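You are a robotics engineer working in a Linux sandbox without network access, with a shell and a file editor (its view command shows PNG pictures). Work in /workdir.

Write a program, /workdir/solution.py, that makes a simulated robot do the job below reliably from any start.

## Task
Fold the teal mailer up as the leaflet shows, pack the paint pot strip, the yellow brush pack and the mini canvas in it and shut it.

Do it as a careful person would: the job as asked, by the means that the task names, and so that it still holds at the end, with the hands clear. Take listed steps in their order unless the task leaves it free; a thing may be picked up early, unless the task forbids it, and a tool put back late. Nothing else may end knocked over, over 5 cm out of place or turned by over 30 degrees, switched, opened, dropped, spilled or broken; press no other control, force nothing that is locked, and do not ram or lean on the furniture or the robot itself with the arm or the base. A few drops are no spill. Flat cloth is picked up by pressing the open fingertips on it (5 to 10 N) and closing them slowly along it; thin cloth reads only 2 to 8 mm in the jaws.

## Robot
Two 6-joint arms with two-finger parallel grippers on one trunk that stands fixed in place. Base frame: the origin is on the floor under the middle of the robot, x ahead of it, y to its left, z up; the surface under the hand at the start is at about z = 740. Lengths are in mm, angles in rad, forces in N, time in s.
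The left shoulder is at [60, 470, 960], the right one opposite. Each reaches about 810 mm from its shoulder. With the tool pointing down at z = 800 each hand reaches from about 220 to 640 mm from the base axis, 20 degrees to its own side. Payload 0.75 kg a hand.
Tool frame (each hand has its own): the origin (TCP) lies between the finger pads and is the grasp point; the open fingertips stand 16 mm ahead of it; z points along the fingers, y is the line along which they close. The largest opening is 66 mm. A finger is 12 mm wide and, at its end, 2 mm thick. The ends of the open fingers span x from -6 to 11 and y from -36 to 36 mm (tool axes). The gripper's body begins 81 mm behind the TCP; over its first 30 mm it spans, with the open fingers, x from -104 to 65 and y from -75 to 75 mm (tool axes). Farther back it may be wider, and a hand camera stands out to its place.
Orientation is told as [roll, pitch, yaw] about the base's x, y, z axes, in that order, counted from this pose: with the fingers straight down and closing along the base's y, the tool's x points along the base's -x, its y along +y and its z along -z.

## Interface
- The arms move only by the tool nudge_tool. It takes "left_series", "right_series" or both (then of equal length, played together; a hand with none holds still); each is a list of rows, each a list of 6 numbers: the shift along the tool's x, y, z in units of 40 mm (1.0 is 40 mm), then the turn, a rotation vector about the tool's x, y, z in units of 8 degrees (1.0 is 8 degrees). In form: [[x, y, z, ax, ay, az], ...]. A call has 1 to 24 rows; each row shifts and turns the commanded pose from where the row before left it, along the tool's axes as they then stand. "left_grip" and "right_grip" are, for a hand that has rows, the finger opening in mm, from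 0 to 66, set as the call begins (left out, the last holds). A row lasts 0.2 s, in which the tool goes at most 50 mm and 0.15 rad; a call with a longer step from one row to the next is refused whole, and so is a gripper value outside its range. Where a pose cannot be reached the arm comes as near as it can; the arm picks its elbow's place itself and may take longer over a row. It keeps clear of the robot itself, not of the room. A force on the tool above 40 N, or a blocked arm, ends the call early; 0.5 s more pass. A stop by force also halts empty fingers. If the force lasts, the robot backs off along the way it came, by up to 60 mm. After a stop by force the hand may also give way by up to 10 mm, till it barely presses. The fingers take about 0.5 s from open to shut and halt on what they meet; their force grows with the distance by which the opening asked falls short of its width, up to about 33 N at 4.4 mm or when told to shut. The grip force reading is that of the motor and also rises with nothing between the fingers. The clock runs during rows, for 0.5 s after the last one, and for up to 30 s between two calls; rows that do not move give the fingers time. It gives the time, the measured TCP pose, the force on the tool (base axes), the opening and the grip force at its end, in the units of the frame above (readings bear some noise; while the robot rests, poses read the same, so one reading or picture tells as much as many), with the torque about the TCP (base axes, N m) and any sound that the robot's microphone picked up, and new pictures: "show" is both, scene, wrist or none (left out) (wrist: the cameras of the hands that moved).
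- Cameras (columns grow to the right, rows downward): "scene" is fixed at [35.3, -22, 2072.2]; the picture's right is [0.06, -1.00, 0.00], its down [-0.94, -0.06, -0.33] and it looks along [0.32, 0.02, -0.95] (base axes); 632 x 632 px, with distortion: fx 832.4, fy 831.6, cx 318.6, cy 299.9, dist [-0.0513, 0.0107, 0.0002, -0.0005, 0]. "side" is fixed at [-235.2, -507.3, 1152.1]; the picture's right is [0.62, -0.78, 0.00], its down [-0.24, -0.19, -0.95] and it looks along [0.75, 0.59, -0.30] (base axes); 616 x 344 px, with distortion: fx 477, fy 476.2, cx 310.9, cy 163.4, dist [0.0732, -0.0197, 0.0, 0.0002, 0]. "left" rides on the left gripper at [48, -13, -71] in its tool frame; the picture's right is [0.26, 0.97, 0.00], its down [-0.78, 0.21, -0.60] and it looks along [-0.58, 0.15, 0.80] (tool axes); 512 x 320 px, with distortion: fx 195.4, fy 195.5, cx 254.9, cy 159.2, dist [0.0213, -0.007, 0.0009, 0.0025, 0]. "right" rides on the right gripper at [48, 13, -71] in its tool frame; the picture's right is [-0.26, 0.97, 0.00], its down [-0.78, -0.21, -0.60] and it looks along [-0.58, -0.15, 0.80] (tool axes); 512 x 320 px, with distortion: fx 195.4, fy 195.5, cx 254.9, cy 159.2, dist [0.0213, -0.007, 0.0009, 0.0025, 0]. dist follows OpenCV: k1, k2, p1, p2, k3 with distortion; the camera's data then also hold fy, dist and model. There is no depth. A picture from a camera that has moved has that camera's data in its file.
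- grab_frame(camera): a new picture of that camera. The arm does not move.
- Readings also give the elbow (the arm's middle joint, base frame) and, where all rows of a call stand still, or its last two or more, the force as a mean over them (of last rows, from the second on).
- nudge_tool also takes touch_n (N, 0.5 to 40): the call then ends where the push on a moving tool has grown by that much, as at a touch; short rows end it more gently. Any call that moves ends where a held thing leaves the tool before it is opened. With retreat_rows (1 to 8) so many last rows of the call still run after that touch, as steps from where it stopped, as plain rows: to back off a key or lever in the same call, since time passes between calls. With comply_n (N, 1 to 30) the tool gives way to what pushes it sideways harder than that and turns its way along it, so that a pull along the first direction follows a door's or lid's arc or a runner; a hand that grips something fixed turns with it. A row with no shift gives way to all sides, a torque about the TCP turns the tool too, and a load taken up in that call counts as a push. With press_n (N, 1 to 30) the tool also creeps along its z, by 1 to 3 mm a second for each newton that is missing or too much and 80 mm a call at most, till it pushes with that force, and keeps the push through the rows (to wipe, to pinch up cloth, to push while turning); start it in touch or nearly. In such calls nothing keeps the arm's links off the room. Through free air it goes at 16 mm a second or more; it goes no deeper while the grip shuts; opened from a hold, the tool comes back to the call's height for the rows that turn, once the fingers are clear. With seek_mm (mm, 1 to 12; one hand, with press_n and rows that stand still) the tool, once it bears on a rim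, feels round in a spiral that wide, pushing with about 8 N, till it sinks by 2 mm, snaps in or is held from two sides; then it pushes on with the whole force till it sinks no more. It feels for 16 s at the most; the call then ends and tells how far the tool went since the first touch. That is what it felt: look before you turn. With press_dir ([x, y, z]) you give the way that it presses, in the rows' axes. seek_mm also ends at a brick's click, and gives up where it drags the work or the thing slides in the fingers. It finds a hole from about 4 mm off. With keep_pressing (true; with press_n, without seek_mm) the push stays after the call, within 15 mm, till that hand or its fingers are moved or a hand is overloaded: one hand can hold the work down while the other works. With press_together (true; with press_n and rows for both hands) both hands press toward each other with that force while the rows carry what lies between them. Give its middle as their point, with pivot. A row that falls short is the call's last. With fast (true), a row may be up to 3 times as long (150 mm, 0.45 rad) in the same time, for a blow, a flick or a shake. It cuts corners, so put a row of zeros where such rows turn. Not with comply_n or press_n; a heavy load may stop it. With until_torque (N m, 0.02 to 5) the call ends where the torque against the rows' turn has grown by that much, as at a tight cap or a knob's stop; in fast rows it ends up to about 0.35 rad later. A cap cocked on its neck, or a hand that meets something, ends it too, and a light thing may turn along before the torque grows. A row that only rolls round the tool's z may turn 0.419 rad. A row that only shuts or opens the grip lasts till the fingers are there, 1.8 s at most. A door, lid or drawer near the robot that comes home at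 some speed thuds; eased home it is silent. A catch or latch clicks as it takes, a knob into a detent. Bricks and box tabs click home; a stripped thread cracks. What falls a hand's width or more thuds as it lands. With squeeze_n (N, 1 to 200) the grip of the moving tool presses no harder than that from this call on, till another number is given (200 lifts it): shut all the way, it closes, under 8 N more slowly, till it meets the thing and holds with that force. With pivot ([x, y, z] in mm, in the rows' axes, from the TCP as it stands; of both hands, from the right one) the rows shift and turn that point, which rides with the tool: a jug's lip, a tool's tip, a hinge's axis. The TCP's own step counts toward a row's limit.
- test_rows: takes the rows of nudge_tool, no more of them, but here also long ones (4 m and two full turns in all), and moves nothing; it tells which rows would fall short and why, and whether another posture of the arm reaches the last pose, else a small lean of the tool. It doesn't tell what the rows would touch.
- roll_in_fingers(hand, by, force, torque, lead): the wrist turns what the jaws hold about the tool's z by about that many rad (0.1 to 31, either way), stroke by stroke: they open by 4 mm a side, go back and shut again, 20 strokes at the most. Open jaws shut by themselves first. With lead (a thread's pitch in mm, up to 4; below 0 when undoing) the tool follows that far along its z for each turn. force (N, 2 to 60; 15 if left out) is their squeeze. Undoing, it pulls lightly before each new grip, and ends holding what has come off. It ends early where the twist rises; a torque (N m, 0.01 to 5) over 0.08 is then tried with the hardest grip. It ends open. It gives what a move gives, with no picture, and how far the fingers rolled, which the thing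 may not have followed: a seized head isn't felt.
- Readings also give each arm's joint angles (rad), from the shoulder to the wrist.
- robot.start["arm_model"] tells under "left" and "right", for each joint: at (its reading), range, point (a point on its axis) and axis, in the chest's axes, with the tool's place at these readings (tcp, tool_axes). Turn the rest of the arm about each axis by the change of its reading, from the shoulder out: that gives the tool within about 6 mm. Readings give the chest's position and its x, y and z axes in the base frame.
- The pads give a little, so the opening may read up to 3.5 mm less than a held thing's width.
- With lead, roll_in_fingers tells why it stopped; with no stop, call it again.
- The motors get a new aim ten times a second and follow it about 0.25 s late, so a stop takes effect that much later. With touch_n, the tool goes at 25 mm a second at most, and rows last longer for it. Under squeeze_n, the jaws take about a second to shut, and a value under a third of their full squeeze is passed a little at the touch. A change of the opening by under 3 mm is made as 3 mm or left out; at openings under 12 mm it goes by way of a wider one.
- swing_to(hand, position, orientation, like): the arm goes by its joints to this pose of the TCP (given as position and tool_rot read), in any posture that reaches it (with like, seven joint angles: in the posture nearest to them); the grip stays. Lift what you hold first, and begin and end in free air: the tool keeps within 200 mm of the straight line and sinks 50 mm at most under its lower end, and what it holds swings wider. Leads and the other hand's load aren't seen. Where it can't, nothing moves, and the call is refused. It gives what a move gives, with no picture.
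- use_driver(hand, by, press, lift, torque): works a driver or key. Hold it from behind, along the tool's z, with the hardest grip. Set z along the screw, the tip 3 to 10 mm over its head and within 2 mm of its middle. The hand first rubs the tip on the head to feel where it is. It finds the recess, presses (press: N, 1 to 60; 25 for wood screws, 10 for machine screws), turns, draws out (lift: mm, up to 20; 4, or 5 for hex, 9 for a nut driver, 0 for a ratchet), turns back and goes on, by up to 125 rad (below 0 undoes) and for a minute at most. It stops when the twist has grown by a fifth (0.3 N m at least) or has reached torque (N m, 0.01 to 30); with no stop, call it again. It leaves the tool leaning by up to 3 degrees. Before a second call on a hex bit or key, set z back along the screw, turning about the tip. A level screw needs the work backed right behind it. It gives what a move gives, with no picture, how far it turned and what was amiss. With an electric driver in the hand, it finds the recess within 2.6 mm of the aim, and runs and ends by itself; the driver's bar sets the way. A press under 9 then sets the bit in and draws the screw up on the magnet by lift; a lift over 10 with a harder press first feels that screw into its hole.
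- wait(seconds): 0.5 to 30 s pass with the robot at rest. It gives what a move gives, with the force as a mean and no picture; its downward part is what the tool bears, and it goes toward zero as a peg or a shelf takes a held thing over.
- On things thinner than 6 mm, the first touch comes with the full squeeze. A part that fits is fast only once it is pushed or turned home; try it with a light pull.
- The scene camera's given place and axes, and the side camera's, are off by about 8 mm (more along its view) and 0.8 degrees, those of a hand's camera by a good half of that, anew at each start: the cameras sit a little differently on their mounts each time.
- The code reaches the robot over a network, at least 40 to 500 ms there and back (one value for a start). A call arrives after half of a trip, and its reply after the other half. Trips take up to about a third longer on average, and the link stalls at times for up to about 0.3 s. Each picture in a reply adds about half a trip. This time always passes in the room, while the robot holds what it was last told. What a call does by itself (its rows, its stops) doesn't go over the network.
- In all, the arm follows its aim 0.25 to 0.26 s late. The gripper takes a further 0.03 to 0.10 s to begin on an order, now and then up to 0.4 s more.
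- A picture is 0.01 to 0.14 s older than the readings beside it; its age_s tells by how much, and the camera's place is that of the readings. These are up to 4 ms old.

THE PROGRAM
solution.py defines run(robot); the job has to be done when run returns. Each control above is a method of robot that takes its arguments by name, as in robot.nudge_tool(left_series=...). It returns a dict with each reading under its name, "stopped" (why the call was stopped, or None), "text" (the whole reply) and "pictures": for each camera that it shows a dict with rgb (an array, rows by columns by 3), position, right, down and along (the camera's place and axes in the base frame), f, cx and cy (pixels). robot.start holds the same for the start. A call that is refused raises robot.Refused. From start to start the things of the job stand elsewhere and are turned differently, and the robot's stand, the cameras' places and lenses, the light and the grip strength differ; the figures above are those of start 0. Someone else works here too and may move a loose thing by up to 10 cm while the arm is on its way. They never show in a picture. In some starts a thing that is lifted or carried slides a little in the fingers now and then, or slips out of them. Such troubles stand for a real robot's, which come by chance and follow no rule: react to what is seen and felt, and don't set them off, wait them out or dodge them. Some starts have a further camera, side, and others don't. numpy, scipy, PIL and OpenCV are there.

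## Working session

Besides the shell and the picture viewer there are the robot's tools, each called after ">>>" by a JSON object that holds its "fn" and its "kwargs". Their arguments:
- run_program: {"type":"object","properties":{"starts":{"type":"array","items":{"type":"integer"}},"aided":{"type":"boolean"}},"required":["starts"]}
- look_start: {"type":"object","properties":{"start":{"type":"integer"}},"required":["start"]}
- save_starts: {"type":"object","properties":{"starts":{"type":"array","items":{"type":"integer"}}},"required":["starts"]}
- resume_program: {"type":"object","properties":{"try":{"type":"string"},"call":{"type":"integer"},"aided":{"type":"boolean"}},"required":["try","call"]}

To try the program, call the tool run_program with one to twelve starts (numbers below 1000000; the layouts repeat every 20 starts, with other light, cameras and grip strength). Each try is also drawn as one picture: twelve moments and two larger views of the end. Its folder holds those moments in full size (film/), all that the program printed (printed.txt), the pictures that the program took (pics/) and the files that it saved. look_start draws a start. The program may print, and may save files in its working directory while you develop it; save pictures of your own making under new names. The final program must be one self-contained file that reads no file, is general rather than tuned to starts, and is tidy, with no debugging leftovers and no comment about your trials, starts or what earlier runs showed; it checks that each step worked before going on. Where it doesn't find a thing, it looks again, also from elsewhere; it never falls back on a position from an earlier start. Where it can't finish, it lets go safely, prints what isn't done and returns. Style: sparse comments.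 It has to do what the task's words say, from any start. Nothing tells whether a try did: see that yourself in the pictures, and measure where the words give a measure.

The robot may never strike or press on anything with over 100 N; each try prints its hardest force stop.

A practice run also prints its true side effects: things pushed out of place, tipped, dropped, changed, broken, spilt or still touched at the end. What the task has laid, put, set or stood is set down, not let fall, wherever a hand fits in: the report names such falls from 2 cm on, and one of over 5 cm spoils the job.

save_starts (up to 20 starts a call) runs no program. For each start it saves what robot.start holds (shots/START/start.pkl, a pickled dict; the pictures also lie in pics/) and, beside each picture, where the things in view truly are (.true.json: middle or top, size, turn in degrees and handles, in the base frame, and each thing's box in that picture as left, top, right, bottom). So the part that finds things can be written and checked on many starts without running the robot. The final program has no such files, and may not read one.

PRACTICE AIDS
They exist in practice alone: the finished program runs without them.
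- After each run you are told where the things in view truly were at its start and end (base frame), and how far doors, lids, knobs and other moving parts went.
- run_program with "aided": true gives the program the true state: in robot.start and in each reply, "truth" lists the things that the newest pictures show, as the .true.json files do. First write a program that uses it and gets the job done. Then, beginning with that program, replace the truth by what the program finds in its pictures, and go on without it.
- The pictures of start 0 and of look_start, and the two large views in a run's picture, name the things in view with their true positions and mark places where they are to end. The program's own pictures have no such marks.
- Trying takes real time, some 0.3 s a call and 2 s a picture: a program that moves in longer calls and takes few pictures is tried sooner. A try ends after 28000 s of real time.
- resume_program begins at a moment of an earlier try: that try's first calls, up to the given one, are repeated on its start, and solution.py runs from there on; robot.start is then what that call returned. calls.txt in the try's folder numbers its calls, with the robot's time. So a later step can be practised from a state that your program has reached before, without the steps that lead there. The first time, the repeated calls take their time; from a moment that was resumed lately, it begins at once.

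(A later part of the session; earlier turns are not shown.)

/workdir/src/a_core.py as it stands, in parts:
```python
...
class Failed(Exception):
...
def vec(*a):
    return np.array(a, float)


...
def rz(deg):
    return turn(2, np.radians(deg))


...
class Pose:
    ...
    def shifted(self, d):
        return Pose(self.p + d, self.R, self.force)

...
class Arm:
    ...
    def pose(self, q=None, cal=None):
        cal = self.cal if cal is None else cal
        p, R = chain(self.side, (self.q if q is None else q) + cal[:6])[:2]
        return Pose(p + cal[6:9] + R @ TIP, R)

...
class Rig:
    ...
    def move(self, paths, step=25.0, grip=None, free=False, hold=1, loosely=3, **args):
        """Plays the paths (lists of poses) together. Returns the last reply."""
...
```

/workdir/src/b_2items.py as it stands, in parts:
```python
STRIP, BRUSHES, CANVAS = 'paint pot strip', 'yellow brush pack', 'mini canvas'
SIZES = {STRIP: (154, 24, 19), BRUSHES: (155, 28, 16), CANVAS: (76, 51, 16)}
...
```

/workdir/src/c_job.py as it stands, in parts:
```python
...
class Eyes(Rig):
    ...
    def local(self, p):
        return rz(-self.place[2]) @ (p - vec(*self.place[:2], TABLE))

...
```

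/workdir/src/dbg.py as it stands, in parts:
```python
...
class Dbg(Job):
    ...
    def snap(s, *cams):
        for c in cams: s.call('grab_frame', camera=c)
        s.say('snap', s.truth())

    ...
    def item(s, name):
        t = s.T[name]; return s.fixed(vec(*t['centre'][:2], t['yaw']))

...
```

```bash
cd /workdir; cat src/b_2items.py; cat src/c_job.py
```

```text
STRIP, BRUSHES, CANVAS = 'paint pot strip', 'yellow brush pack', 'mini canvas'
SIZES = {STRIP: (154, 24, 19), BRUSHES: (155, 28, 16), CANVAS: (76, 51, 16)}
SURE = {STRIP: 0.4, BRUSHES: 0.33, CANVAS: 0.5}


def ramp(x, low, high):
    return np.clip((x - low) / (high - low), 0, 1)


def table_around(features, overall, res):
    """The table's colour from spot to spot, grown outward from where it is like the overall one."""
    table = overall
    for _ in range(3):
        bare = np.float32(np.all(np.abs(features - table) < (0.28, 0.14, 0.6), 2))[..., None]
        small = cv2.resize(np.dstack([features * bare, bare]), None, fx=res / 15, fy=res / 15,
                           interpolation=cv2.INTER_AREA)
        small = cv2.resize(cv2.GaussianBlur(small, (0, 0), 4), bare.shape[:2])
        table = (small[..., :3] + 0.01 * overall) / (small[..., 3:] + 0.01)
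    return table


def colour_maps(view, middle, half, res, z):
    """How white, yellow, red, blue or bare each spot on the level z looks, judged against the table around it."""
    features = colour_features(np.nan_to_num(view.from_above(view.rgb, middle, half, res, z)))
    green_over_blue = features[..., 0] + features[..., 1]
    warm, green, light = (features - table_around(features, view.table, res)).transpose(2, 0, 1)
    lit, dim = ramp(light, -1.1, -0.7), ramp(light, -1.7, -1.3)
    teal = ramp(np.minimum(green - 0.3, green_over_blue + 0.2), 0, 0.2)
    maps = {'white': lit * ramp(-warm, 0.1, 0.25) * ramp(warm, -1.0, -0.7) * (1 - teal),
            'yellow': lit * ramp(warm + 0.3 * np.minimum(light + 0.2, 0), 0.2, 0.5) * ramp(green, -0.45, -0.3),
            'red': dim * ramp(-green, 0.25, 0.5), 'blue': dim * ramp(-green_over_blue, 0, 0.15) * ramp(-warm, 0.6, 0.9)}
    maps['yellow'] -= cv2.morphologyEx(maps['yellow'], cv2.MORPH_OPEN, np.ones((int(24 / res) * 2 + 1,) * 2))
    maps['not yellow'] = (1 - maps['yellow']) * (features[..., 2] > np.log(10.1))
    maps['bare'] = np.maximum(teal, lit * (1 - ramp(np.abs(warm), 0.1, 0.25)))
    maps['coloured'] = 1 + 2 * np.max([teal, 1 - dim, ramp(warm + 0.35 * np.minimum(light, 0), 0.05, 0.3)], 0)
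    maps['x edge'], maps['y edge'] = sharp_edges(view, middle, half, res, z)
    return {name: np.float32(m) for name, m in maps.items()}


def sharp_edges(view, middle, half, res, z):
    """The gradient of the blue channel, scaled to about 1 on the crest of any sharp edge."""
    blue = view.from_above(np.log(view.rgb[..., 2] + 10), middle, half, res, z)
    blur = max(res * 0.7, view.mm_per_pixel(middle) * 0.5)
    fine = cv2.GaussianBlur(blue, (0, 0), blur / res)
    rise = np.nan_to_num(np.gradient(fine)) * (blur + view.mm_per_pixel(middle)) / res
    crest = cv2.dilate(np.hypot(*rise), np.ones((int(4 / res) * 2 + 1,) * 2))
    return rise / np.maximum(crest, 0.06)


def item_pattern(name, yaw, res, side, packed):
    """Weights for the colour maps. The item's flank, which shows as a band toward side, counts for nothing."""
    length, width, _ = SIZES[name]
    n = int((length / 2 + 22) / res)
    x, y = np.mgrid[-n:n + 1, -n:n + 1] * res
    c, s = cos_sin(yaw)

    def beyond(shift):
        u, v = (x - shift[0]) * c + (y - shift[1]) * s, (y - shift[1]) * c - (x - shift[0]) * s
        if name == STRIP:
            return np.hypot(np.minimum(np.abs(u % 26 - 13), 13) + np.maximum(np.abs(u) - 78, 0), v) - 12
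        return np.maximum(np.abs(u) - length / 2, np.abs(v) - width / 2)

    within = lambda d: ramp(-d, -res / 2, res / 2)
    top, whole = beyond((0, 0)), np.min([beyond(side * k) for k in (0, 0.5, 1)], 0)
    inside, around = within(top), within(whole - 7) - within(whole)
    if name == CANVAS:
        rim, core = np.gradient(inside), within(top + 3)
        rim /= np.hypot(*rim).sum() / 2
        return {'x edge': rim[0], 'y edge': rim[1],
                'coloured': packed * 0.25 * around / around.sum() - core / core.sum()}
    if name == STRIP:
        pot = lambda u: within(np.hypot(x - u * c, y - u * s) - 7)
        pattern = {'white': inside - sum(pot(u) for u in (-39, -13, 13, 39, 65)) - around, 'bare': -inside / 2,
                   'yellow': 1.5 * pot(-39), 'red': 3 * pot(-13), 'blue': 3 * pot(13)}
    else:
        pattern = {'yellow': inside - around, 'bare': around / 4 - inside, 'not yellow': -inside / 5}
    total = sum(np.maximum(p, 0).sum() for p in pattern.values())
    return {colour: p / total for colour, p in pattern.items()}


def match_item(view, name, middle, reach, res, yaws, level):
    length, _, height = SIZES[name]
    n = int(reach / res)
    maps = colour_maps(view, middle, (n + int((length / 2 + 22) / res)) * res, res, level + height)
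    side = (view.c[:2] - middle[:2]) * height / (view.c[2] - level)
    best = -9, None
    for yaw in yaws:
        match = sum(cv2.matchTemplate(maps[colour], np.float32(weights), cv2.TM_CCORR)
                    for colour, weights in item_pattern(name, yaw, res, side, level > TABLE).items())
        i, j = np.unravel_index(match.argmax(), match.shape)
        if match[i, j] > best[0]:
            best = match[i, j], vec(middle[0] + (i - n) * res, middle[1] + (j - n) * res, yaw)
    return best


def find_item(view, name, middle, reach, level=TABLE, yaws=None):
    """Score and place (x, y, yaw) of the best match for an item that lies on the given level."""
    yaws = np.arange(0, 360 if name == STRIP else 180, 5) if yaws is None else yaws
    _, place = match_item(view, name, vec(*middle[:2]), reach, 3.0, yaws, level)
    return match_item(view, name, place[:2], 9, 1.0, place[2] + np.arange(-5, 5.1, 1), level)


WALL_STATES = [(0, 0, 0), (12, 8, 8), (25, 20, 12), (40, 40, 30), (52, 58, 51), (65, 65, 65), (78, 75, 85),
               (50, 22, 3), (28, 60, 3), (50, 60, 8), (90, 81, 98)]
RANGES = {'back wall': (0, 110), 'front wall': (0, 110), 'lid': (0, 90), 'tuck flap': (0, 90),
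          **{side + ' lid wing': (0, 100) for side in SIDES.values()},
          **{side + end + ' ear': (-50, 90) for side in SIDES.values() for end in (' front', ' back')}}


def tool(lean_u=0, lean_v=0, spin=0):
    """Tool axes: the hand leans toward +u and +v by these angles, and is spun about its fingers."""
    return expm(np.radians(vec(-lean_v, lean_u, 0))) @ rz(spin) @ DOWN


def hand(arm, lean_u=0, lean_out=0, spin=0):
    """The same, mirrored for the right hand."""
    return tool(lean_u, lean_out * arm.side, spin * arm.side)


def wall_angles(side, state):
    return {side + ' ' + part: angle for part, angle in zip(('outer wall', 'wall top', 'inner wall'), state)}


class Eyes(Rig):
    """Knows where the mailer is (place: x, y, yaw) and how far each of its creases is folded (angles)."""

    def __init__(self, robot):
        super().__init__(robot)
        self.scene_fix = np.zeros(6)
        self.place = None
        self.angles = dict.fromkeys(HINGES, 0.0)
        self.loose, self.moving = set(), set()

    def view_of(self, name, picture):
        if name == 'scene':
            view = View(picture, picture['position'], camera_axes(picture))
            view.nudge(self.scene_fix)
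        else:
            arm = self.left if name == 'left' else self.right
            view = View(picture, *arm.camera_pose(arm.joints_of(picture)))
        for arm in self.arms:
            if arm.name != name:
                view.hide(arm.balls())
        return view

    def look(self, name):
        return self.view_of(name, self.call('grab_frame', camera=name)['pictures'][name])

    def at(self, p, R, force=(0, 0, 0)):
        """A pose that is given in the mailer's frame."""
        M = rz(self.place[2])
        return Pose(on_table(self.place, vec(*p)), M @ R, M @ vec(*force))

    def local(self, p):
        return rz(-self.place[2]) @ (p - vec(*self.place[:2], TABLE))

    def tips(self, arm):
        return self.local(arm.pose().p)

    def parked(self, arm):
        return Pose((130, 190 * arm.side, 1000), hand(arm, spin=-70))

    def ready(self, arm):
        return Pose((self.place[0] - 70, self.place[1] + 300 * arm.side, TABLE + 170), hand(arm, 0, 30, -75))

    def calibrate(self):
        """Finds both arms' errors, the scene camera's and the blank's place from views of the blank."""
        stations = [(330, 170, 940, 0, 10, -20), (400, 130, 860, -20, 0, 20), (330, 150, 830, 10, 45, -70),
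                    (430, 170, 850, 0, 20, -125), (340, 120, 820, 0, 0, -60), (340, 130, 820, -20, 0, 15),
                    (400, 140, 840, 15, 50, -20), (330, 130, 850, 20, 15, -100)]
        for arm in self.arms:
            self.swing(arm, self.parked(arm))
        for _ in range(3):
            before = self.sight_from_scene()
            self.place = before[1][3]
            sights = []
            for x, y, z, *turns in stations:
                poses = {arm: Pose((x, y * arm.side, z), hand(arm, *turns)) for arm in self.arms}
                pictures = self.move(poses, step=35, free=True, hold=2, show='wrist')['pictures']
                for arm in self.arms:
                    sight = sight_blank(self.view_of(arm.name, pictures[arm.name]), self.place)
                    if sight is not None:
                        sights.append((arm, arm.joints_of(pictures[arm.name]), sight))
                self.solve_calibration(before, sights)
            self.move({arm: [arm.goal.shifted((0, 40 * arm.side, 100)), self.parked(arm)] for arm in self.arms},
                      step=35, free=True)
            after = self.sight_from_scene()
            still = norm(after[1][3] - self.place) < 9
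            if still and min(sum(sight[0] is arm for sight in sights) for arm in self.arms) > 4:
                return
        raise Failed('the hand cameras could not be matched to the blank')

    def sight_from_scene(self):
        for _ in range(3):
            picture = self.call('grab_frame', camera='scene')['pictures']['scene']
            sight = sight_blank(self.view_of('scene', picture), vec(320, 0, 0), half=500, spread=66)
            if sight is not None:
                return (picture['position'], camera_axes(picture)), sight
        raise Failed('no flat mailer in sight')

    def solve_calibration(self, scene, sights):
        sigma = np.r_[CAL_SIGMA, CAL_SIGMA, [10.0] * 3, np.radians([0.8] * 3), 100, 100, 20]
        mean = np.r_[np.zeros(36), self.place]
        (c, R), scene_sight = scene

        def errors(z):
            x = mean + z * sigma
            cal = {self.left: x[:15], self.right: x[15:30]}
            out = [sight_error(sight, *arm.camera_pose(q, cal[arm]), x[36:]) for arm, q, sight in sights]
            out = [e / (1 + e @ e / 40) ** 0.25 for e in out]
            return np.concatenate([z, sight_error(scene_sight, c + x[30:33], expm(x[33:36]) @ R, x[36:])] + out)

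        now = np.r_[self.left.cal, self.right.cal, self.scene_fix, self.place]
        x = mean + least_squares(errors, (now - mean) / sigma, method='lm', xtol=1e-4, ftol=1e-4).x * sigma
        self.left.cal, self.right.cal, self.scene_fix, self.place = x[:15], x[15:30], x[30:36], x[36:]
        for arm in self.arms:
            arm.goal = arm.pose(arm.aim)

    def expect(self, angles):
        self.angles.update(angles)
        self.loose.update(angles)
        self.moving.update(angles)

    def survey(self):
        """With both hands out of the way: the mailer's place and angles, from all three cameras."""
        for lift in (0, 50, 100):
            self.move({arm: arm.route(self.ready(arm).shifted(UP * lift)) for arm in self.arms}, step=35, free=True)
            self.move({arm: arm.goal for arm in self.arms}, grip=dict.fromkeys(self.arms, 66))
            views = [self.look(name) for name in ('scene', 'left', 'right')]
            found = search_mailer(views[0], self.place, self.angles, 200, 45)
            starts = [found] if norm(found - self.place) < 12 else [found, self.place]
            fits = [self.fit_from(views, place) for place in starts]
            place, angles, agreeing = max(fits, key=lambda fit: overlap(views, *fit[:2]))
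            if agreeing > 120:
                self.place = place
                self.angles.update({name: angles[name] for name in self.loose})
                return
        raise Failed('the mailer is not to be seen')

    def fit_from(self, views, place):
        choices = [[{name: angle} for angle in range(low, high + 1, 10)]
                   for name, (low, high) in RANGES.items() if name in self.moving]
        choices += [[wall_angles(side, state) for state in WALL_STATES]
                    for side in SIDES.values() if side + ' outer wall' in self.moving]
        place = fit_mailer(views, place, self.angles, self.loose, (14, 8))[0]
        return fit_mailer(views, place, search_angles(views, place, self.angles, choices), self.loose)

    def glance(self):
        """Follows a small shift of the mailer while the hands stay at work."""
        place, _, agreeing = fit_mailer([self.look('scene')], self.place, self.angles, self.loose)
        if agreeing > 80:
            self.place = place
```

```bash
cd /workdir; cat src/a_core.py; cat src/d_hands.py
```

```text
"""Folds the teal mailer, packs the paint pot strip, the brush pack and the canvas in it, and shuts it.

Lengths are in mm, forces in N and crease angles in degrees. In the mailer's frame u runs from the front wall
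to the lid, v to the left and z up from the table.
"""
import itertools
import re
from contextlib import suppress
from functools import partial

import cv2
import numpy as np
from scipy.optimize import least_squares
from scipy.spatial.transform import Rotation

TABLE = 740.0
UP = np.array([0.0, 0.0, 1.0])
LEVEL = np.array([1.0, 1.0, 0.0])
DOWN = np.diag([-1.0, 1.0, -1.0])
TIP = np.array([2.5, 0.0, 16.0])
HAND_CORNERS = np.array([(x, y, -81) for x in (-30, 30) for y in (-75, 75)] + [(65, 0, -76), (-104, 0, -100)])
STAND_EDGE, STAND_TOP = 190.0, 857.0
UPPER, CRANK, FORE, HAND = 300.0, 59.55, 300.0, 199.7
Q_MIN = np.array([-3.0, -1.78, 0.3, -3.0, -1.8, -3.0])
Q_MAX = np.array([3.0, 1.2, 3.05, 3.0, 2.15, 3.0])
STIFFNESS = np.array([120.0, 265.0, 230.0, 100.0, 120.0, 40.0]) * 1000
SAG, SAG_AT_REST = np.array([0, -0.16, -0.15, -0.67, -0.43, 0]), np.array([0, -0.12, -0.28, 0, 0.08, 0])
FRICTION, FRICTION_PER_LOAD = np.array([0.25, 0.23, 0.4, 0.07, 0.04, 0.25]), np.array([0, 0.08, 0, 0.27, 0.3, 0])
UPRIGHT = np.array([0.7, 0.4, 1.6, 0, 0.9, 0])
CAL_SIGMA = np.r_[np.radians([2, 1.5, 1.5, 3, 3, 3]), [9.0] * 3, [7.0] * 3, np.radians([0.7] * 3)]


class Failed(Exception):
    pass


def vec(*a):
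    return np.array(a, float)


def norm(v):
    return float(np.linalg.norm(v))


def unit(v):
    return np.asarray(v, float) / (norm(v) + 1e-12)


def cos_sin(deg):
    return np.cos(np.radians(deg)), np.sin(np.radians(deg))


def expm(w):
    return cv2.Rodrigues(np.asarray(w, float))[0]


def logm(R):
    return Rotation.from_matrix(R).as_rotvec()


def turn(axis, rad):
    c, s = np.cos(rad), np.sin(rad)
    if axis == 0:
        return np.array([[1, 0, 0], [0, c, -s], [0, s, c]])
    if axis == 1:
        return np.array([[c, 0, s], [0, 1, 0], [-s, 0, c]])
    return np.array([[c, -s, 0], [s, c, 0], [0, 0, 1]])


def rx(deg):
    return turn(0, np.radians(deg))


def ry(deg):
    return turn(1, np.radians(deg))


def rz(deg):
    return turn(2, np.radians(deg))


def chain(side, q):
    """TCP, tool axes, and a point and direction of each joint axis."""
    shoulder = vec(60, 470 * side, 960)
    A = turn(2, -side * q[0])
    B = A @ turn(1, q[1])
    C = B @ turn(1, q[2])
    D = C @ turn(2, -side * q[3])
    E = D @ turn(1, q[4])
    R = E @ turn(2, -side * q[5])
    elbow = shoulder + B @ vec(CRANK, 0, UPPER)
    wrist = elbow + C[:, 2] * FORE
    points = np.array([shoulder, shoulder, elbow, wrist, wrist, wrist])
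    axes = np.array([-side * A[:, 2], A[:, 1], B[:, 1], -side * C[:, 2], D[:, 1], -side * E[:, 2]])
    return wrist + R[:, 2] * HAND, R, points, axes


def gravity_load(R, points, axes):
    """Torque of the links' weight about each joint, N m."""
    hand = 64 * R[:, 2]
    fore = hand + 1.03 * (points[3] - points[2])
    upper = fore + 1.66 * (points[2] - points[1])
    return np.sum(np.cross([upper, upper, fore, hand, hand, hand], [0, 0, -0.00981]) * axes, 1)


def inverse(side, p, R, near):
    """Joint angles for a TCP pose, or None beyond reach."""
    w = p - R[:, 2] * HAND - vec(60, 470 * side, 960)
    upper, crank = np.hypot(UPPER, CRANK), np.arctan2(CRANK, UPPER)
    c = (w @ w - upper ** 2 - FORE ** 2) / (2 * upper * FORE)
    if abs(c) > 1:
        return None
    bend = np.arccos(c)
    q0 = -side * np.arctan2(w[1], w[0])
    q1 = np.arctan2(np.hypot(w[0], w[1]), w[2]) - np.arctan2(FORE * np.sin(bend), upper + FORE * c) - crank
    N = (turn(2, -side * q0) @ turn(1, q1 + bend + crank)).T @ R
    f = 1 if near[4] > 0 else -1
    q = vec(q0, q1, bend + crank, -side * np.arctan2(f * N[1, 2], f * N[0, 2]),
            f * np.arccos(np.clip(N[2, 2], -1, 1)), -side * np.arctan2(f * N[2, 1], -f * N[2, 0]))
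    q[[3, 5]] = near[[3, 5]] + (q[[3, 5]] - near[[3, 5]] + np.pi) % (2 * np.pi) - np.pi
    return q


class Pose:
    """Place of the fingertips' middle, tool axes, and the force that the tips are to exert."""

    def __init__(self, p, R, force=(0, 0, 0)):
        self.p, self.R, self.force = vec(*p), R, vec(*force)

    def shifted(self, d):
        return Pose(self.p + d, self.R, self.force)

    def backed(self, distance):
        return self.shifted(-distance * self.R[:, 2])

    def pushing(self, force=(0, 0, 0)):
        return Pose(self.p, self.R, force)

    def toward(self, other, t):
        return Pose(self.p + (other.p - self.p) * t, self.R @ expm(logm(self.R.T @ other.R) * t),
                    self.force + (other.force - self.force) * t)


class Arm:
    """One arm, with its calibration (joint zeros, shoulder shift, camera mount) and its friction."""

    def __init__(self, name, start):
        self.name, self.side = name, 1 if name == 'left' else -1
        self.cal = np.zeros(15)
        self.lag = np.zeros((2, 6))
        self.read(start)
        p, R = chain(self.side, self.q)[:2]
        picture = start['pictures'][name]
        self.mount = R.T @ (picture['position'] - p), R.T @ camera_axes(picture)
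        self.restart(self.q)

    def read(self, reply):
        self.joints = np.array(reply[self.name + '_joint angles'])
        R = Rotation.from_euler('xyz', reply[self.name + '_tool_rot']).as_matrix() @ DOWN
        coarse = np.delete(self.joints, 2)
        q = inverse(self.side, vec(*reply[self.name + '_position']), R, coarse)
        self.q = q if q is not None and np.abs(q - coarse).max() < 0.01 else coarse
        self.width = reply[self.name + '_width']
        self.felt = vec(*reply.get(self.name + '_mean force', reply[self.name + '_contact_force']))

    def restart(self, command):
        self.command, self.aim, self.way, self.lost = command, self.q, np.zeros(6), True
        self.goal = self.pose()

    def pose(self, q=None, cal=None):
        cal = self.cal if cal is None else cal
        p, R = chain(self.side, (self.q if q is None else q) + cal[:6])[:2]
        return Pose(p + cal[6:9] + R @ TIP, R)

    def solve(self, pose, near=None):
        near = self.q if near is None else near
        q = inverse(self.side, pose.p - pose.R @ TIP - self.cal[6:9], pose.R, near + self.cal[:6])
        if q is None or np.any(q - self.cal[:6] < Q_MIN) or np.any(q - self.cal[:6] > Q_MAX):
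            return None
        return q - self.cal[:6]

    def nearest(self, pose, near):
        """A pose and its joint angles. Just beyond the joints' ranges, the hand turns a little about its tips."""
        q = self.solve(pose, near)
        if q is not None:
            return pose, q

        def error(q):
            got = self.pose(q)
            return np.r_[got.p - pose.p, 30 * logm(pose.R.T @ got.R)]

        low, high = Q_MIN + 0.005, Q_MAX - 0.005
        fit = least_squares(error, np.clip(near, low, high), bounds=(low, high), xtol=1e-5, ftol=1e-4)
        if norm(fit.fun) > 7:
            raise Failed('a pose is out of the %s arm\'s reach' % self.name)
        return self.pose(fit.x).pushing(pose.force), fit.x

    def reaches(self, pose):
        """Whether a pose lies well within the joints' ranges, with the hand clear of the robot's stand."""
        q = self.solve(pose, UPRIGHT)
        if q is None or q[1] > 1.17 or q[2] < 0.68 or abs(q[5]) > 2.85:
            return False
        p, R = chain(self.side, q)[:2]
        return all(x > STAND_EDGE or z > STAND_TOP for x, _, z in p + HAND_CORNERS @ R.T)

    def route(self, *poses):
        """Straight legs for the tips, on which the hand turns as the joints would have it."""
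        path, last = [], self.goal
        for pose in poses:
            a, b = self.nearest(last, UPRIGHT)[1], self.nearest(pose, UPRIGHT)[1]
            n = int(np.abs(b - a)[3:].max() / 0.3) + 1
            path += [Pose(last.p + (pose.p - last.p) * k / n, self.pose(a + (b - a) * k / n).R)
                     for k in range(1, n)] + [pose]
            last = pose
        return path

    def balls(self):
        """Middles and radii of balls that cover the arm."""
        tool, joints = self.pose(), chain(self.side, self.q + self.cal[:6])[2] + self.cal[6:9]
        hand = [((-80, 0, -140), 45), ((52, 0, -95), 20), ((0, 0, -130), 45), ((0, 0, -175), 45)]
        for s in (1, -1):
            hand += [((0, s * 55, -102), 32)]
            hand += [((0, s * (self.width / 2 + d * 0.15), -d), 5 + d * 0.3) for d in (2, 10, 20, 35, 52, 75)]
        return [(tool.p + tool.R @ p, r) for p, r in hand] + \
            [(p, 55) for k in (1, 2) for p in np.linspace(joints[k], joints[k + 1], 8)]

    def camera_pose(self, q, cal=None):
        cal = self.cal if cal is None else cal
        tool = self.pose(q, cal)
        return tool.p + tool.R @ (self.mount[0] + cal[9:12] - TIP), tool.R @ expm(cal[12:]) @ self.mount[1]

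    def joints_of(self, picture):
        R = camera_axes(picture) @ self.mount[1].T
        q = inverse(self.side, picture['position'] - R @ self.mount[0], R, self.q)
        return self.q if q is None else q

    def row_to(self, pose, near):
        """The row that leads to a pose, with the joints' friction and give allowed for."""
        q = self.nearest(pose, near)[1]
        p, R, points, axes = chain(self.side, q)
        aim = q + np.cross(axes, p + R @ TIP - points) @ pose.force / STIFFNESS
        moved = np.abs(aim - self.aim) > 4e-4
        self.way = np.where(moved, np.sign(aim - self.aim), self.way)
        self.aim = np.where(moved, aim, self.aim)
        load = gravity_load(R, points, axes)
        lag = SAG * load + SAG_AT_REST + self.way * (FRICTION + FRICTION_PER_LOAD * np.abs(load))
        command = aim + np.radians(lag) + np.where(self.way > 0, self.lag[1], self.lag[0]) * np.abs(self.way)
        p0, R0 = chain(self.side, self.command)[:2]
        p1, R1 = chain(self.side, command)[:2]
        self.command = command
        return q, np.r_[R0.T @ (p1 - p0) / 40, logm(R0.T @ R1) / np.radians(8)].tolist()

    def learn(self):
        """After a free move: what is left of the error is friction."""
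        error = np.clip(self.aim - self.q, -0.006, 0.006)
        for k, way in enumerate((-1, 1)):
            self.lag[k] = np.clip(self.lag[k] + error * np.where(self.way == way, 0.35, 0.15), -0.025, 0.025)
        self.aim = np.where(error * self.way < -2e-3, self.q, self.aim)


def camera_axes(picture):
    u, _, vt = np.linalg.svd(np.array([picture['right'], picture['down'], picture['along']]).T)
    return u @ vt


class Rig:
    """Moves both arms along paths that are given in true space."""

    def __init__(self, robot):
        self.robot = robot
        self.left, self.right = Arm('left', robot.start), Arm('right', robot.start)
        self.arms = self.left, self.right
        self.heard = ''

    def call(self, name, **args):
        reply = getattr(self.robot, name)(**args)
        if 'left_position' in reply:
            for arm in self.arms:
                arm.read(reply)
        self.heard += ' '.join(line for line in reply['text'].splitlines() if line.startswith('heard'))
        return reply

    def swing(self, arm, pose):
        """Sets the command outright, so that it is known exactly."""
        arm.goal = pose
        arm.row_to(pose, arm.q)
        p, R = chain(arm.side, arm.command)[:2]
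        try:
            self.call('swing_to', hand=arm.name, position=p.tolist(), like=np.insert(arm.command, 2, 0).tolist(),
                      orientation=Rotation.from_matrix(R @ DOWN).as_euler('xyz').tolist())
            arm.lost = False
        except self.robot.Refused:
            arm.restart(arm.q)

    def move(self, paths, step=25.0, grip=None, free=False, hold=1, loosely=3, **args):
        """Plays the paths (lists of poses) together. Returns the last reply."""
        paths = {arm: [arm.goal] + (path if isinstance(path, list) else [path]) for arm, path in paths.items()}
        poses = {arm: [] for arm in paths}
        for k in range(1, max(map(len, paths.values()))):
            legs = {arm: (path[min(k - 1, len(path) - 1)], path[min(k, len(path) - 1)]) for arm, path in paths.items()}
            n = int(np.ceil(max(max(1, norm(b.p - a.p) / step, norm(b.force - a.force) / 5,
                                    norm(logm(a.R.T @ b.R)) / min(0.1, step * 0.012)) for a, b in legs.values())))
            for arm, (a, b) in legs.items():
                poses[arm] += [a.toward(b, (i + 1) / n) for i in range(n)]
        for arm in paths:
            q = arm.q
            for k, pose in enumerate(poses[arm]):
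                poses[arm][k], q = arm.nearest(pose, q)
            poses[arm] += poses[arm][-1:] * hold
        for arm, opening in (grip or {}).items():
            args[arm.name + '_grip'] = float(opening)
        show = args.pop('show', None)
        first, total = 0, len(poses[arm])
        while first < total:
            rows = {}
            for arm in poses:
                q, rows[arm.name + '_series'] = arm.q, []
                for arm.goal in poses[arm][first:first + 24]:
                    q, row = arm.row_to(arm.goal, q)
                    rows[arm.name + '_series'].append(row)
            if show and first + 24 >= total:
                rows['show'] = show
            reply = self.call('nudge_tool', **rows, **args)
            for arm in self.arms:
                if reply['stopped'] or arm.name + ' hand out of reach' in reply['text']:
                    poses.setdefault(arm, [arm.goal] * total)
                    arm.restart(arm.q)
                    if arm in paths:
                        self.swing(arm, arm.pose())
            if not reply['stopped']:
                first += 24
                continue
            row = re.search(r'row (\d+).*held thing left', reply['stopped'])
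            if not (row and loosely):
                raise Failed(reply['stopped'])
            first = min(first + max(int(row.group(1)) - 1, 0), total - 1)
            loosely -= 1
        for arm in paths:
            if free is True or free is arm:
                self.swing(arm, arm.goal) if arm.lost else arm.learn()
        return reply

    def reach(self, paths, tolerance=1.6, **args):
        """A move through free air that is corrected until the tips are in place."""
        reply = self.move(paths, free=True, **args)
        for _ in range(3):
            off = {arm: arm.goal for arm in paths if norm(arm.goal.p - arm.pose().p) > tolerance}
            if not off:
                break
            reply = self.move(off, free=True)
        return reply


def on_panel(name, angles, u, v, z=CARD / 2):
    """A point of the flat blank in its folded place, and the axes of its panel."""
    R, t = folded(angles)[name]
    return R @ vec(u, v, z) + t, R


def touching(normal, R):
    """From the middle of the card to the middle of the shut fingertips that touch it on the side of normal."""
    return normal * (CARD / 2 + 2 * abs(normal @ R[:, 1]) + 6 * abs(normal @ R[:, 0]))


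def jaw(R, way):
    """The direction in which the jaws open, on the side of way."""
    return R[:, 1] * np.sign(R[:, 1] @ way)


class Hands(Eyes):
    """Ways to hold the mailer and to move its panels. Paths give (point, tool axes, force) in the mailer's frame."""

    def other(self, arm):
        return self.right if arm is self.left else self.left

    def pause(self, seconds):
        self.call('wait', seconds=seconds)

    def press(self, arm, u, v, R, force, via=90):
        """Holds a flat panel down with the shut fingertips."""
        self.move({arm: arm.route(self.at((u, v, via), R))}, grip={arm: 0}, free=True)
        self.reach({arm: self.at((u, v, 14), R)})
        self.move({arm: self.at((u, v, 3), R, -4 * UP)}, step=4)
        self.move({arm: self.at(self.tips(arm), R, -force * UP)}, step=4)

    def unpress(self, arm, lift=80):
        light = arm.goal.pushing()
        self.move({arm: [light, light.backed(12)]}, step=5, hold=0)
        self.move({arm: arm.goal.shifted(UP * lift)}, free=True)

    def before_wall(self, arm):
        return self.at((-100, 130 * arm.side, 105), hand(arm, -5, 15, 90))

    def clasp(self, arm, v=50, z=20, lean=20):
        """Holds the mailer down by its front wall, after drawing it back to its place if it has strayed."""
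        grasp = lambda: self.at((-61.5, v * arm.side, z), hand(arm, 0, lean, 90))
        self.reach({arm: arm.route(self.before_wall(arm), grasp().backed(80 - z))}, grip={arm: 44}, tolerance=3)
        self.reach({arm: grasp()}, step=12)
        self.pinch(arm, 'the front wall')
        if self.astray(BOX_PLACE, 20, 7):
            self.place = BOX_PLACE.copy()
            self.reach({arm: grasp()}, step=10)
            self.glance()
        self.move({arm: arm.pose().pushing(-15 * UP)}, step=4)

    def unclasp(self, arm):
        light = arm.goal.pushing()
        self.move({arm: light})
        self.move({arm: light}, grip={arm: 30}, hold=2)
        self.move({arm: [light.backed(80 - self.local(light.p)[2]), self.before_wall(arm)]}, step=20, free=True)

    def pinch(self, arm, what):
        self.move({arm: arm.goal}, grip={arm: 0}, hold=4)
        if not 0.7 < arm.width < 6:
            raise Failed('%s is not between the fingers' % what)

    def astray(self, place, mm, degrees):
        return norm(self.place[:2] - place[:2]) > mm or abs(self.place[2] - place[2]) > degrees

    def braced(self, arm, poses):
        """Paths for both hands: where the other one holds the mailer, it pushes back against these poses."""
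        holder = self.other(arm)
        held = holder.goal
        if held.force[2] > -8:
            return {arm: poses}

        def toward_holder(pose):
            push, way = pose.force * LEVEL, (held.p - pose.p) * LEVEL
            if push @ way <= 0:
                return pose
            across = np.cross(UP, push)
            return pose.pushing(pose.force + across * np.clip(0.7 * (across @ way) / (push @ way), -0.4, 0.4))

        poses = [toward_holder(pose) for pose in poses]
        return {arm: poses, holder: [held.pushing(held.force * UP - 0.55 * pose.force * LEVEL) for pose in poses]}

    def sweep(self, arm, path, stops, push=0.0, most=16, step=5, gain=0.4, before=0.0):
        """Follows path(angle) from stop to stop, with a push along it that grows as the tips lag."""
        way = lambda t: unit(path(t + 0.5)[0] - path(t - 0.5)[0])
        for first, last in zip(stops, stops[1:]):
            n, poses = max(1, int(abs(last - first) / step)), []
            for t, extra in zip(np.linspace(first, last, n + 1)[1:], np.linspace(before, push, n + 1)[1:]):
                p, R, force = path(t)
                poses.append(self.at(p, R, force + way(t) * extra))
            self.move(self.braced(arm, poses), step=30, hold=0)
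            lag = (path(last)[0] - self.tips(arm)) @ way(last)
            before, push = push, np.clip(push + gain * lag, 0, most)
        return before

    def ease(self, arm, path, stops, force=(0, 0, 0), step=5):
        """Goes back with a panel that springs back."""
        self.sweep(arm, lambda t: path(t)[:2] + (vec(*force),), stops, most=0, step=step)

    def bear_down(self, arm, end, pose, top, beside=(0, 0, 0), follow=None):
        """Presses the front (end -1) or back wall over to the angle top, so that it comes to rest upright."""
        now = 140
        for k in range(9):
            t = min(top, now + 9)
            paths = self.braced(arm, [pose(t, np.clip(8 + 5 * (top - now), 0, 17 if k else 12))])
            paths.update(follow(t) if follow else {})
            self.move(paths, step=4, hold=4 if k == 0 else 10 if now < top - 6 else 3)
            u, _, z = self.tips(arm) - beside
            u, z = end * u - 61.5, z - CARD / 2
            now = np.degrees(np.arctan2(z, u) % (2 * np.pi) + np.arcsin(min(1, 2.15 / np.hypot(u, z))))
            if now > top - 1.2:
                break
        self.move({arm: pose(top, 8)}, hold=0)
        self.pause(6)

    def let_go(self):
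        """Takes the force off, opens the fingers and draws them out. A hand that pinches the card goes last."""
        for arm in sorted(self.arms, key=lambda arm: 0.7 < arm.width < 6):
            opening = {arm: min(66, arm.width + 26)} if arm.width > 0.7 else None
            for distance in (0, 30, 80):
                for away in (arm.pose().backed(distance), arm.pose().shifted(UP * distance)):
                    with suppress(Failed, self.robot.Refused):
                        self.move({arm: away}, step=12, hold=2, grip=opening, squeeze_n=200)
                        break
```

```bash
cd /workdir; cat > dev/drop.py <<'E'
MAX_TRIES = 7
import random
_travel, _pack = Dbg.travel, Dbg.pack
DROP_V = (10, 200)
def pack(s, name):
    s.current = name
    try: return _pack(s, name)
    finally: s.current = None
def travel(s, arm, pose, **args):
    name = getattr(s, 'current', None); s.dropped = getattr(s, 'dropped', set())
    if name and s.carrier and name not in s.dropped:
        s.dropped.add(name)
        rnd = random.Random(int(s.left.cal[0] * 1e6) + len(s.dropped))
        v = rnd.uniform(*DROP_V) if name != CANVAS else rnd.uniform(40, 150)
        out = rz(s.place[2])[:, 1] * arm.side
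        _travel(s, arm, pose.shifted(out * (v + 30)), **args)
        s.move({arm: pose.shifted(out * (v - 10))}, step=14, grip={arm: min(66, SIZES[name][1] + 8)}, hold=3)
        s.snap('scene', arm.name)
        p = s.item(name); t = s.T[name]
        s.say('DROP', ab(name), int(v), 'lies', np.round(s.local(vec(*p[:2], 0))[:2]), 'yaw', int((p[2] - s.place[2]) % 180 - 90), 'z', t['centre'][2] - 740, 'tilt', t['tilt'])
        raise Failed('test drop')
    return _travel(s, arm, pose, **args)
Dbg.pack, Dbg.travel = pack, travel
STOP_AFTER = 'tuck flap'
E
dev/mk drop; python3 -c "
import json;t=json.load(open('shots/100/pics/000_scene.true.json'));t=t if isinstance(t,list) else t['things']
print([e for e in t if 'strip' in e['name']])"
```

```text
[{'name': 'paint pot strip', 'centre': [504.0, 285.0, 749.0], 'size': [154.0, 24.0, 19.0], 'yaw': -47.0, 'tilt': 0, 'foot_top_z': [740.0, 759.0], 'box': [216, 259, 249, 279]}]
```

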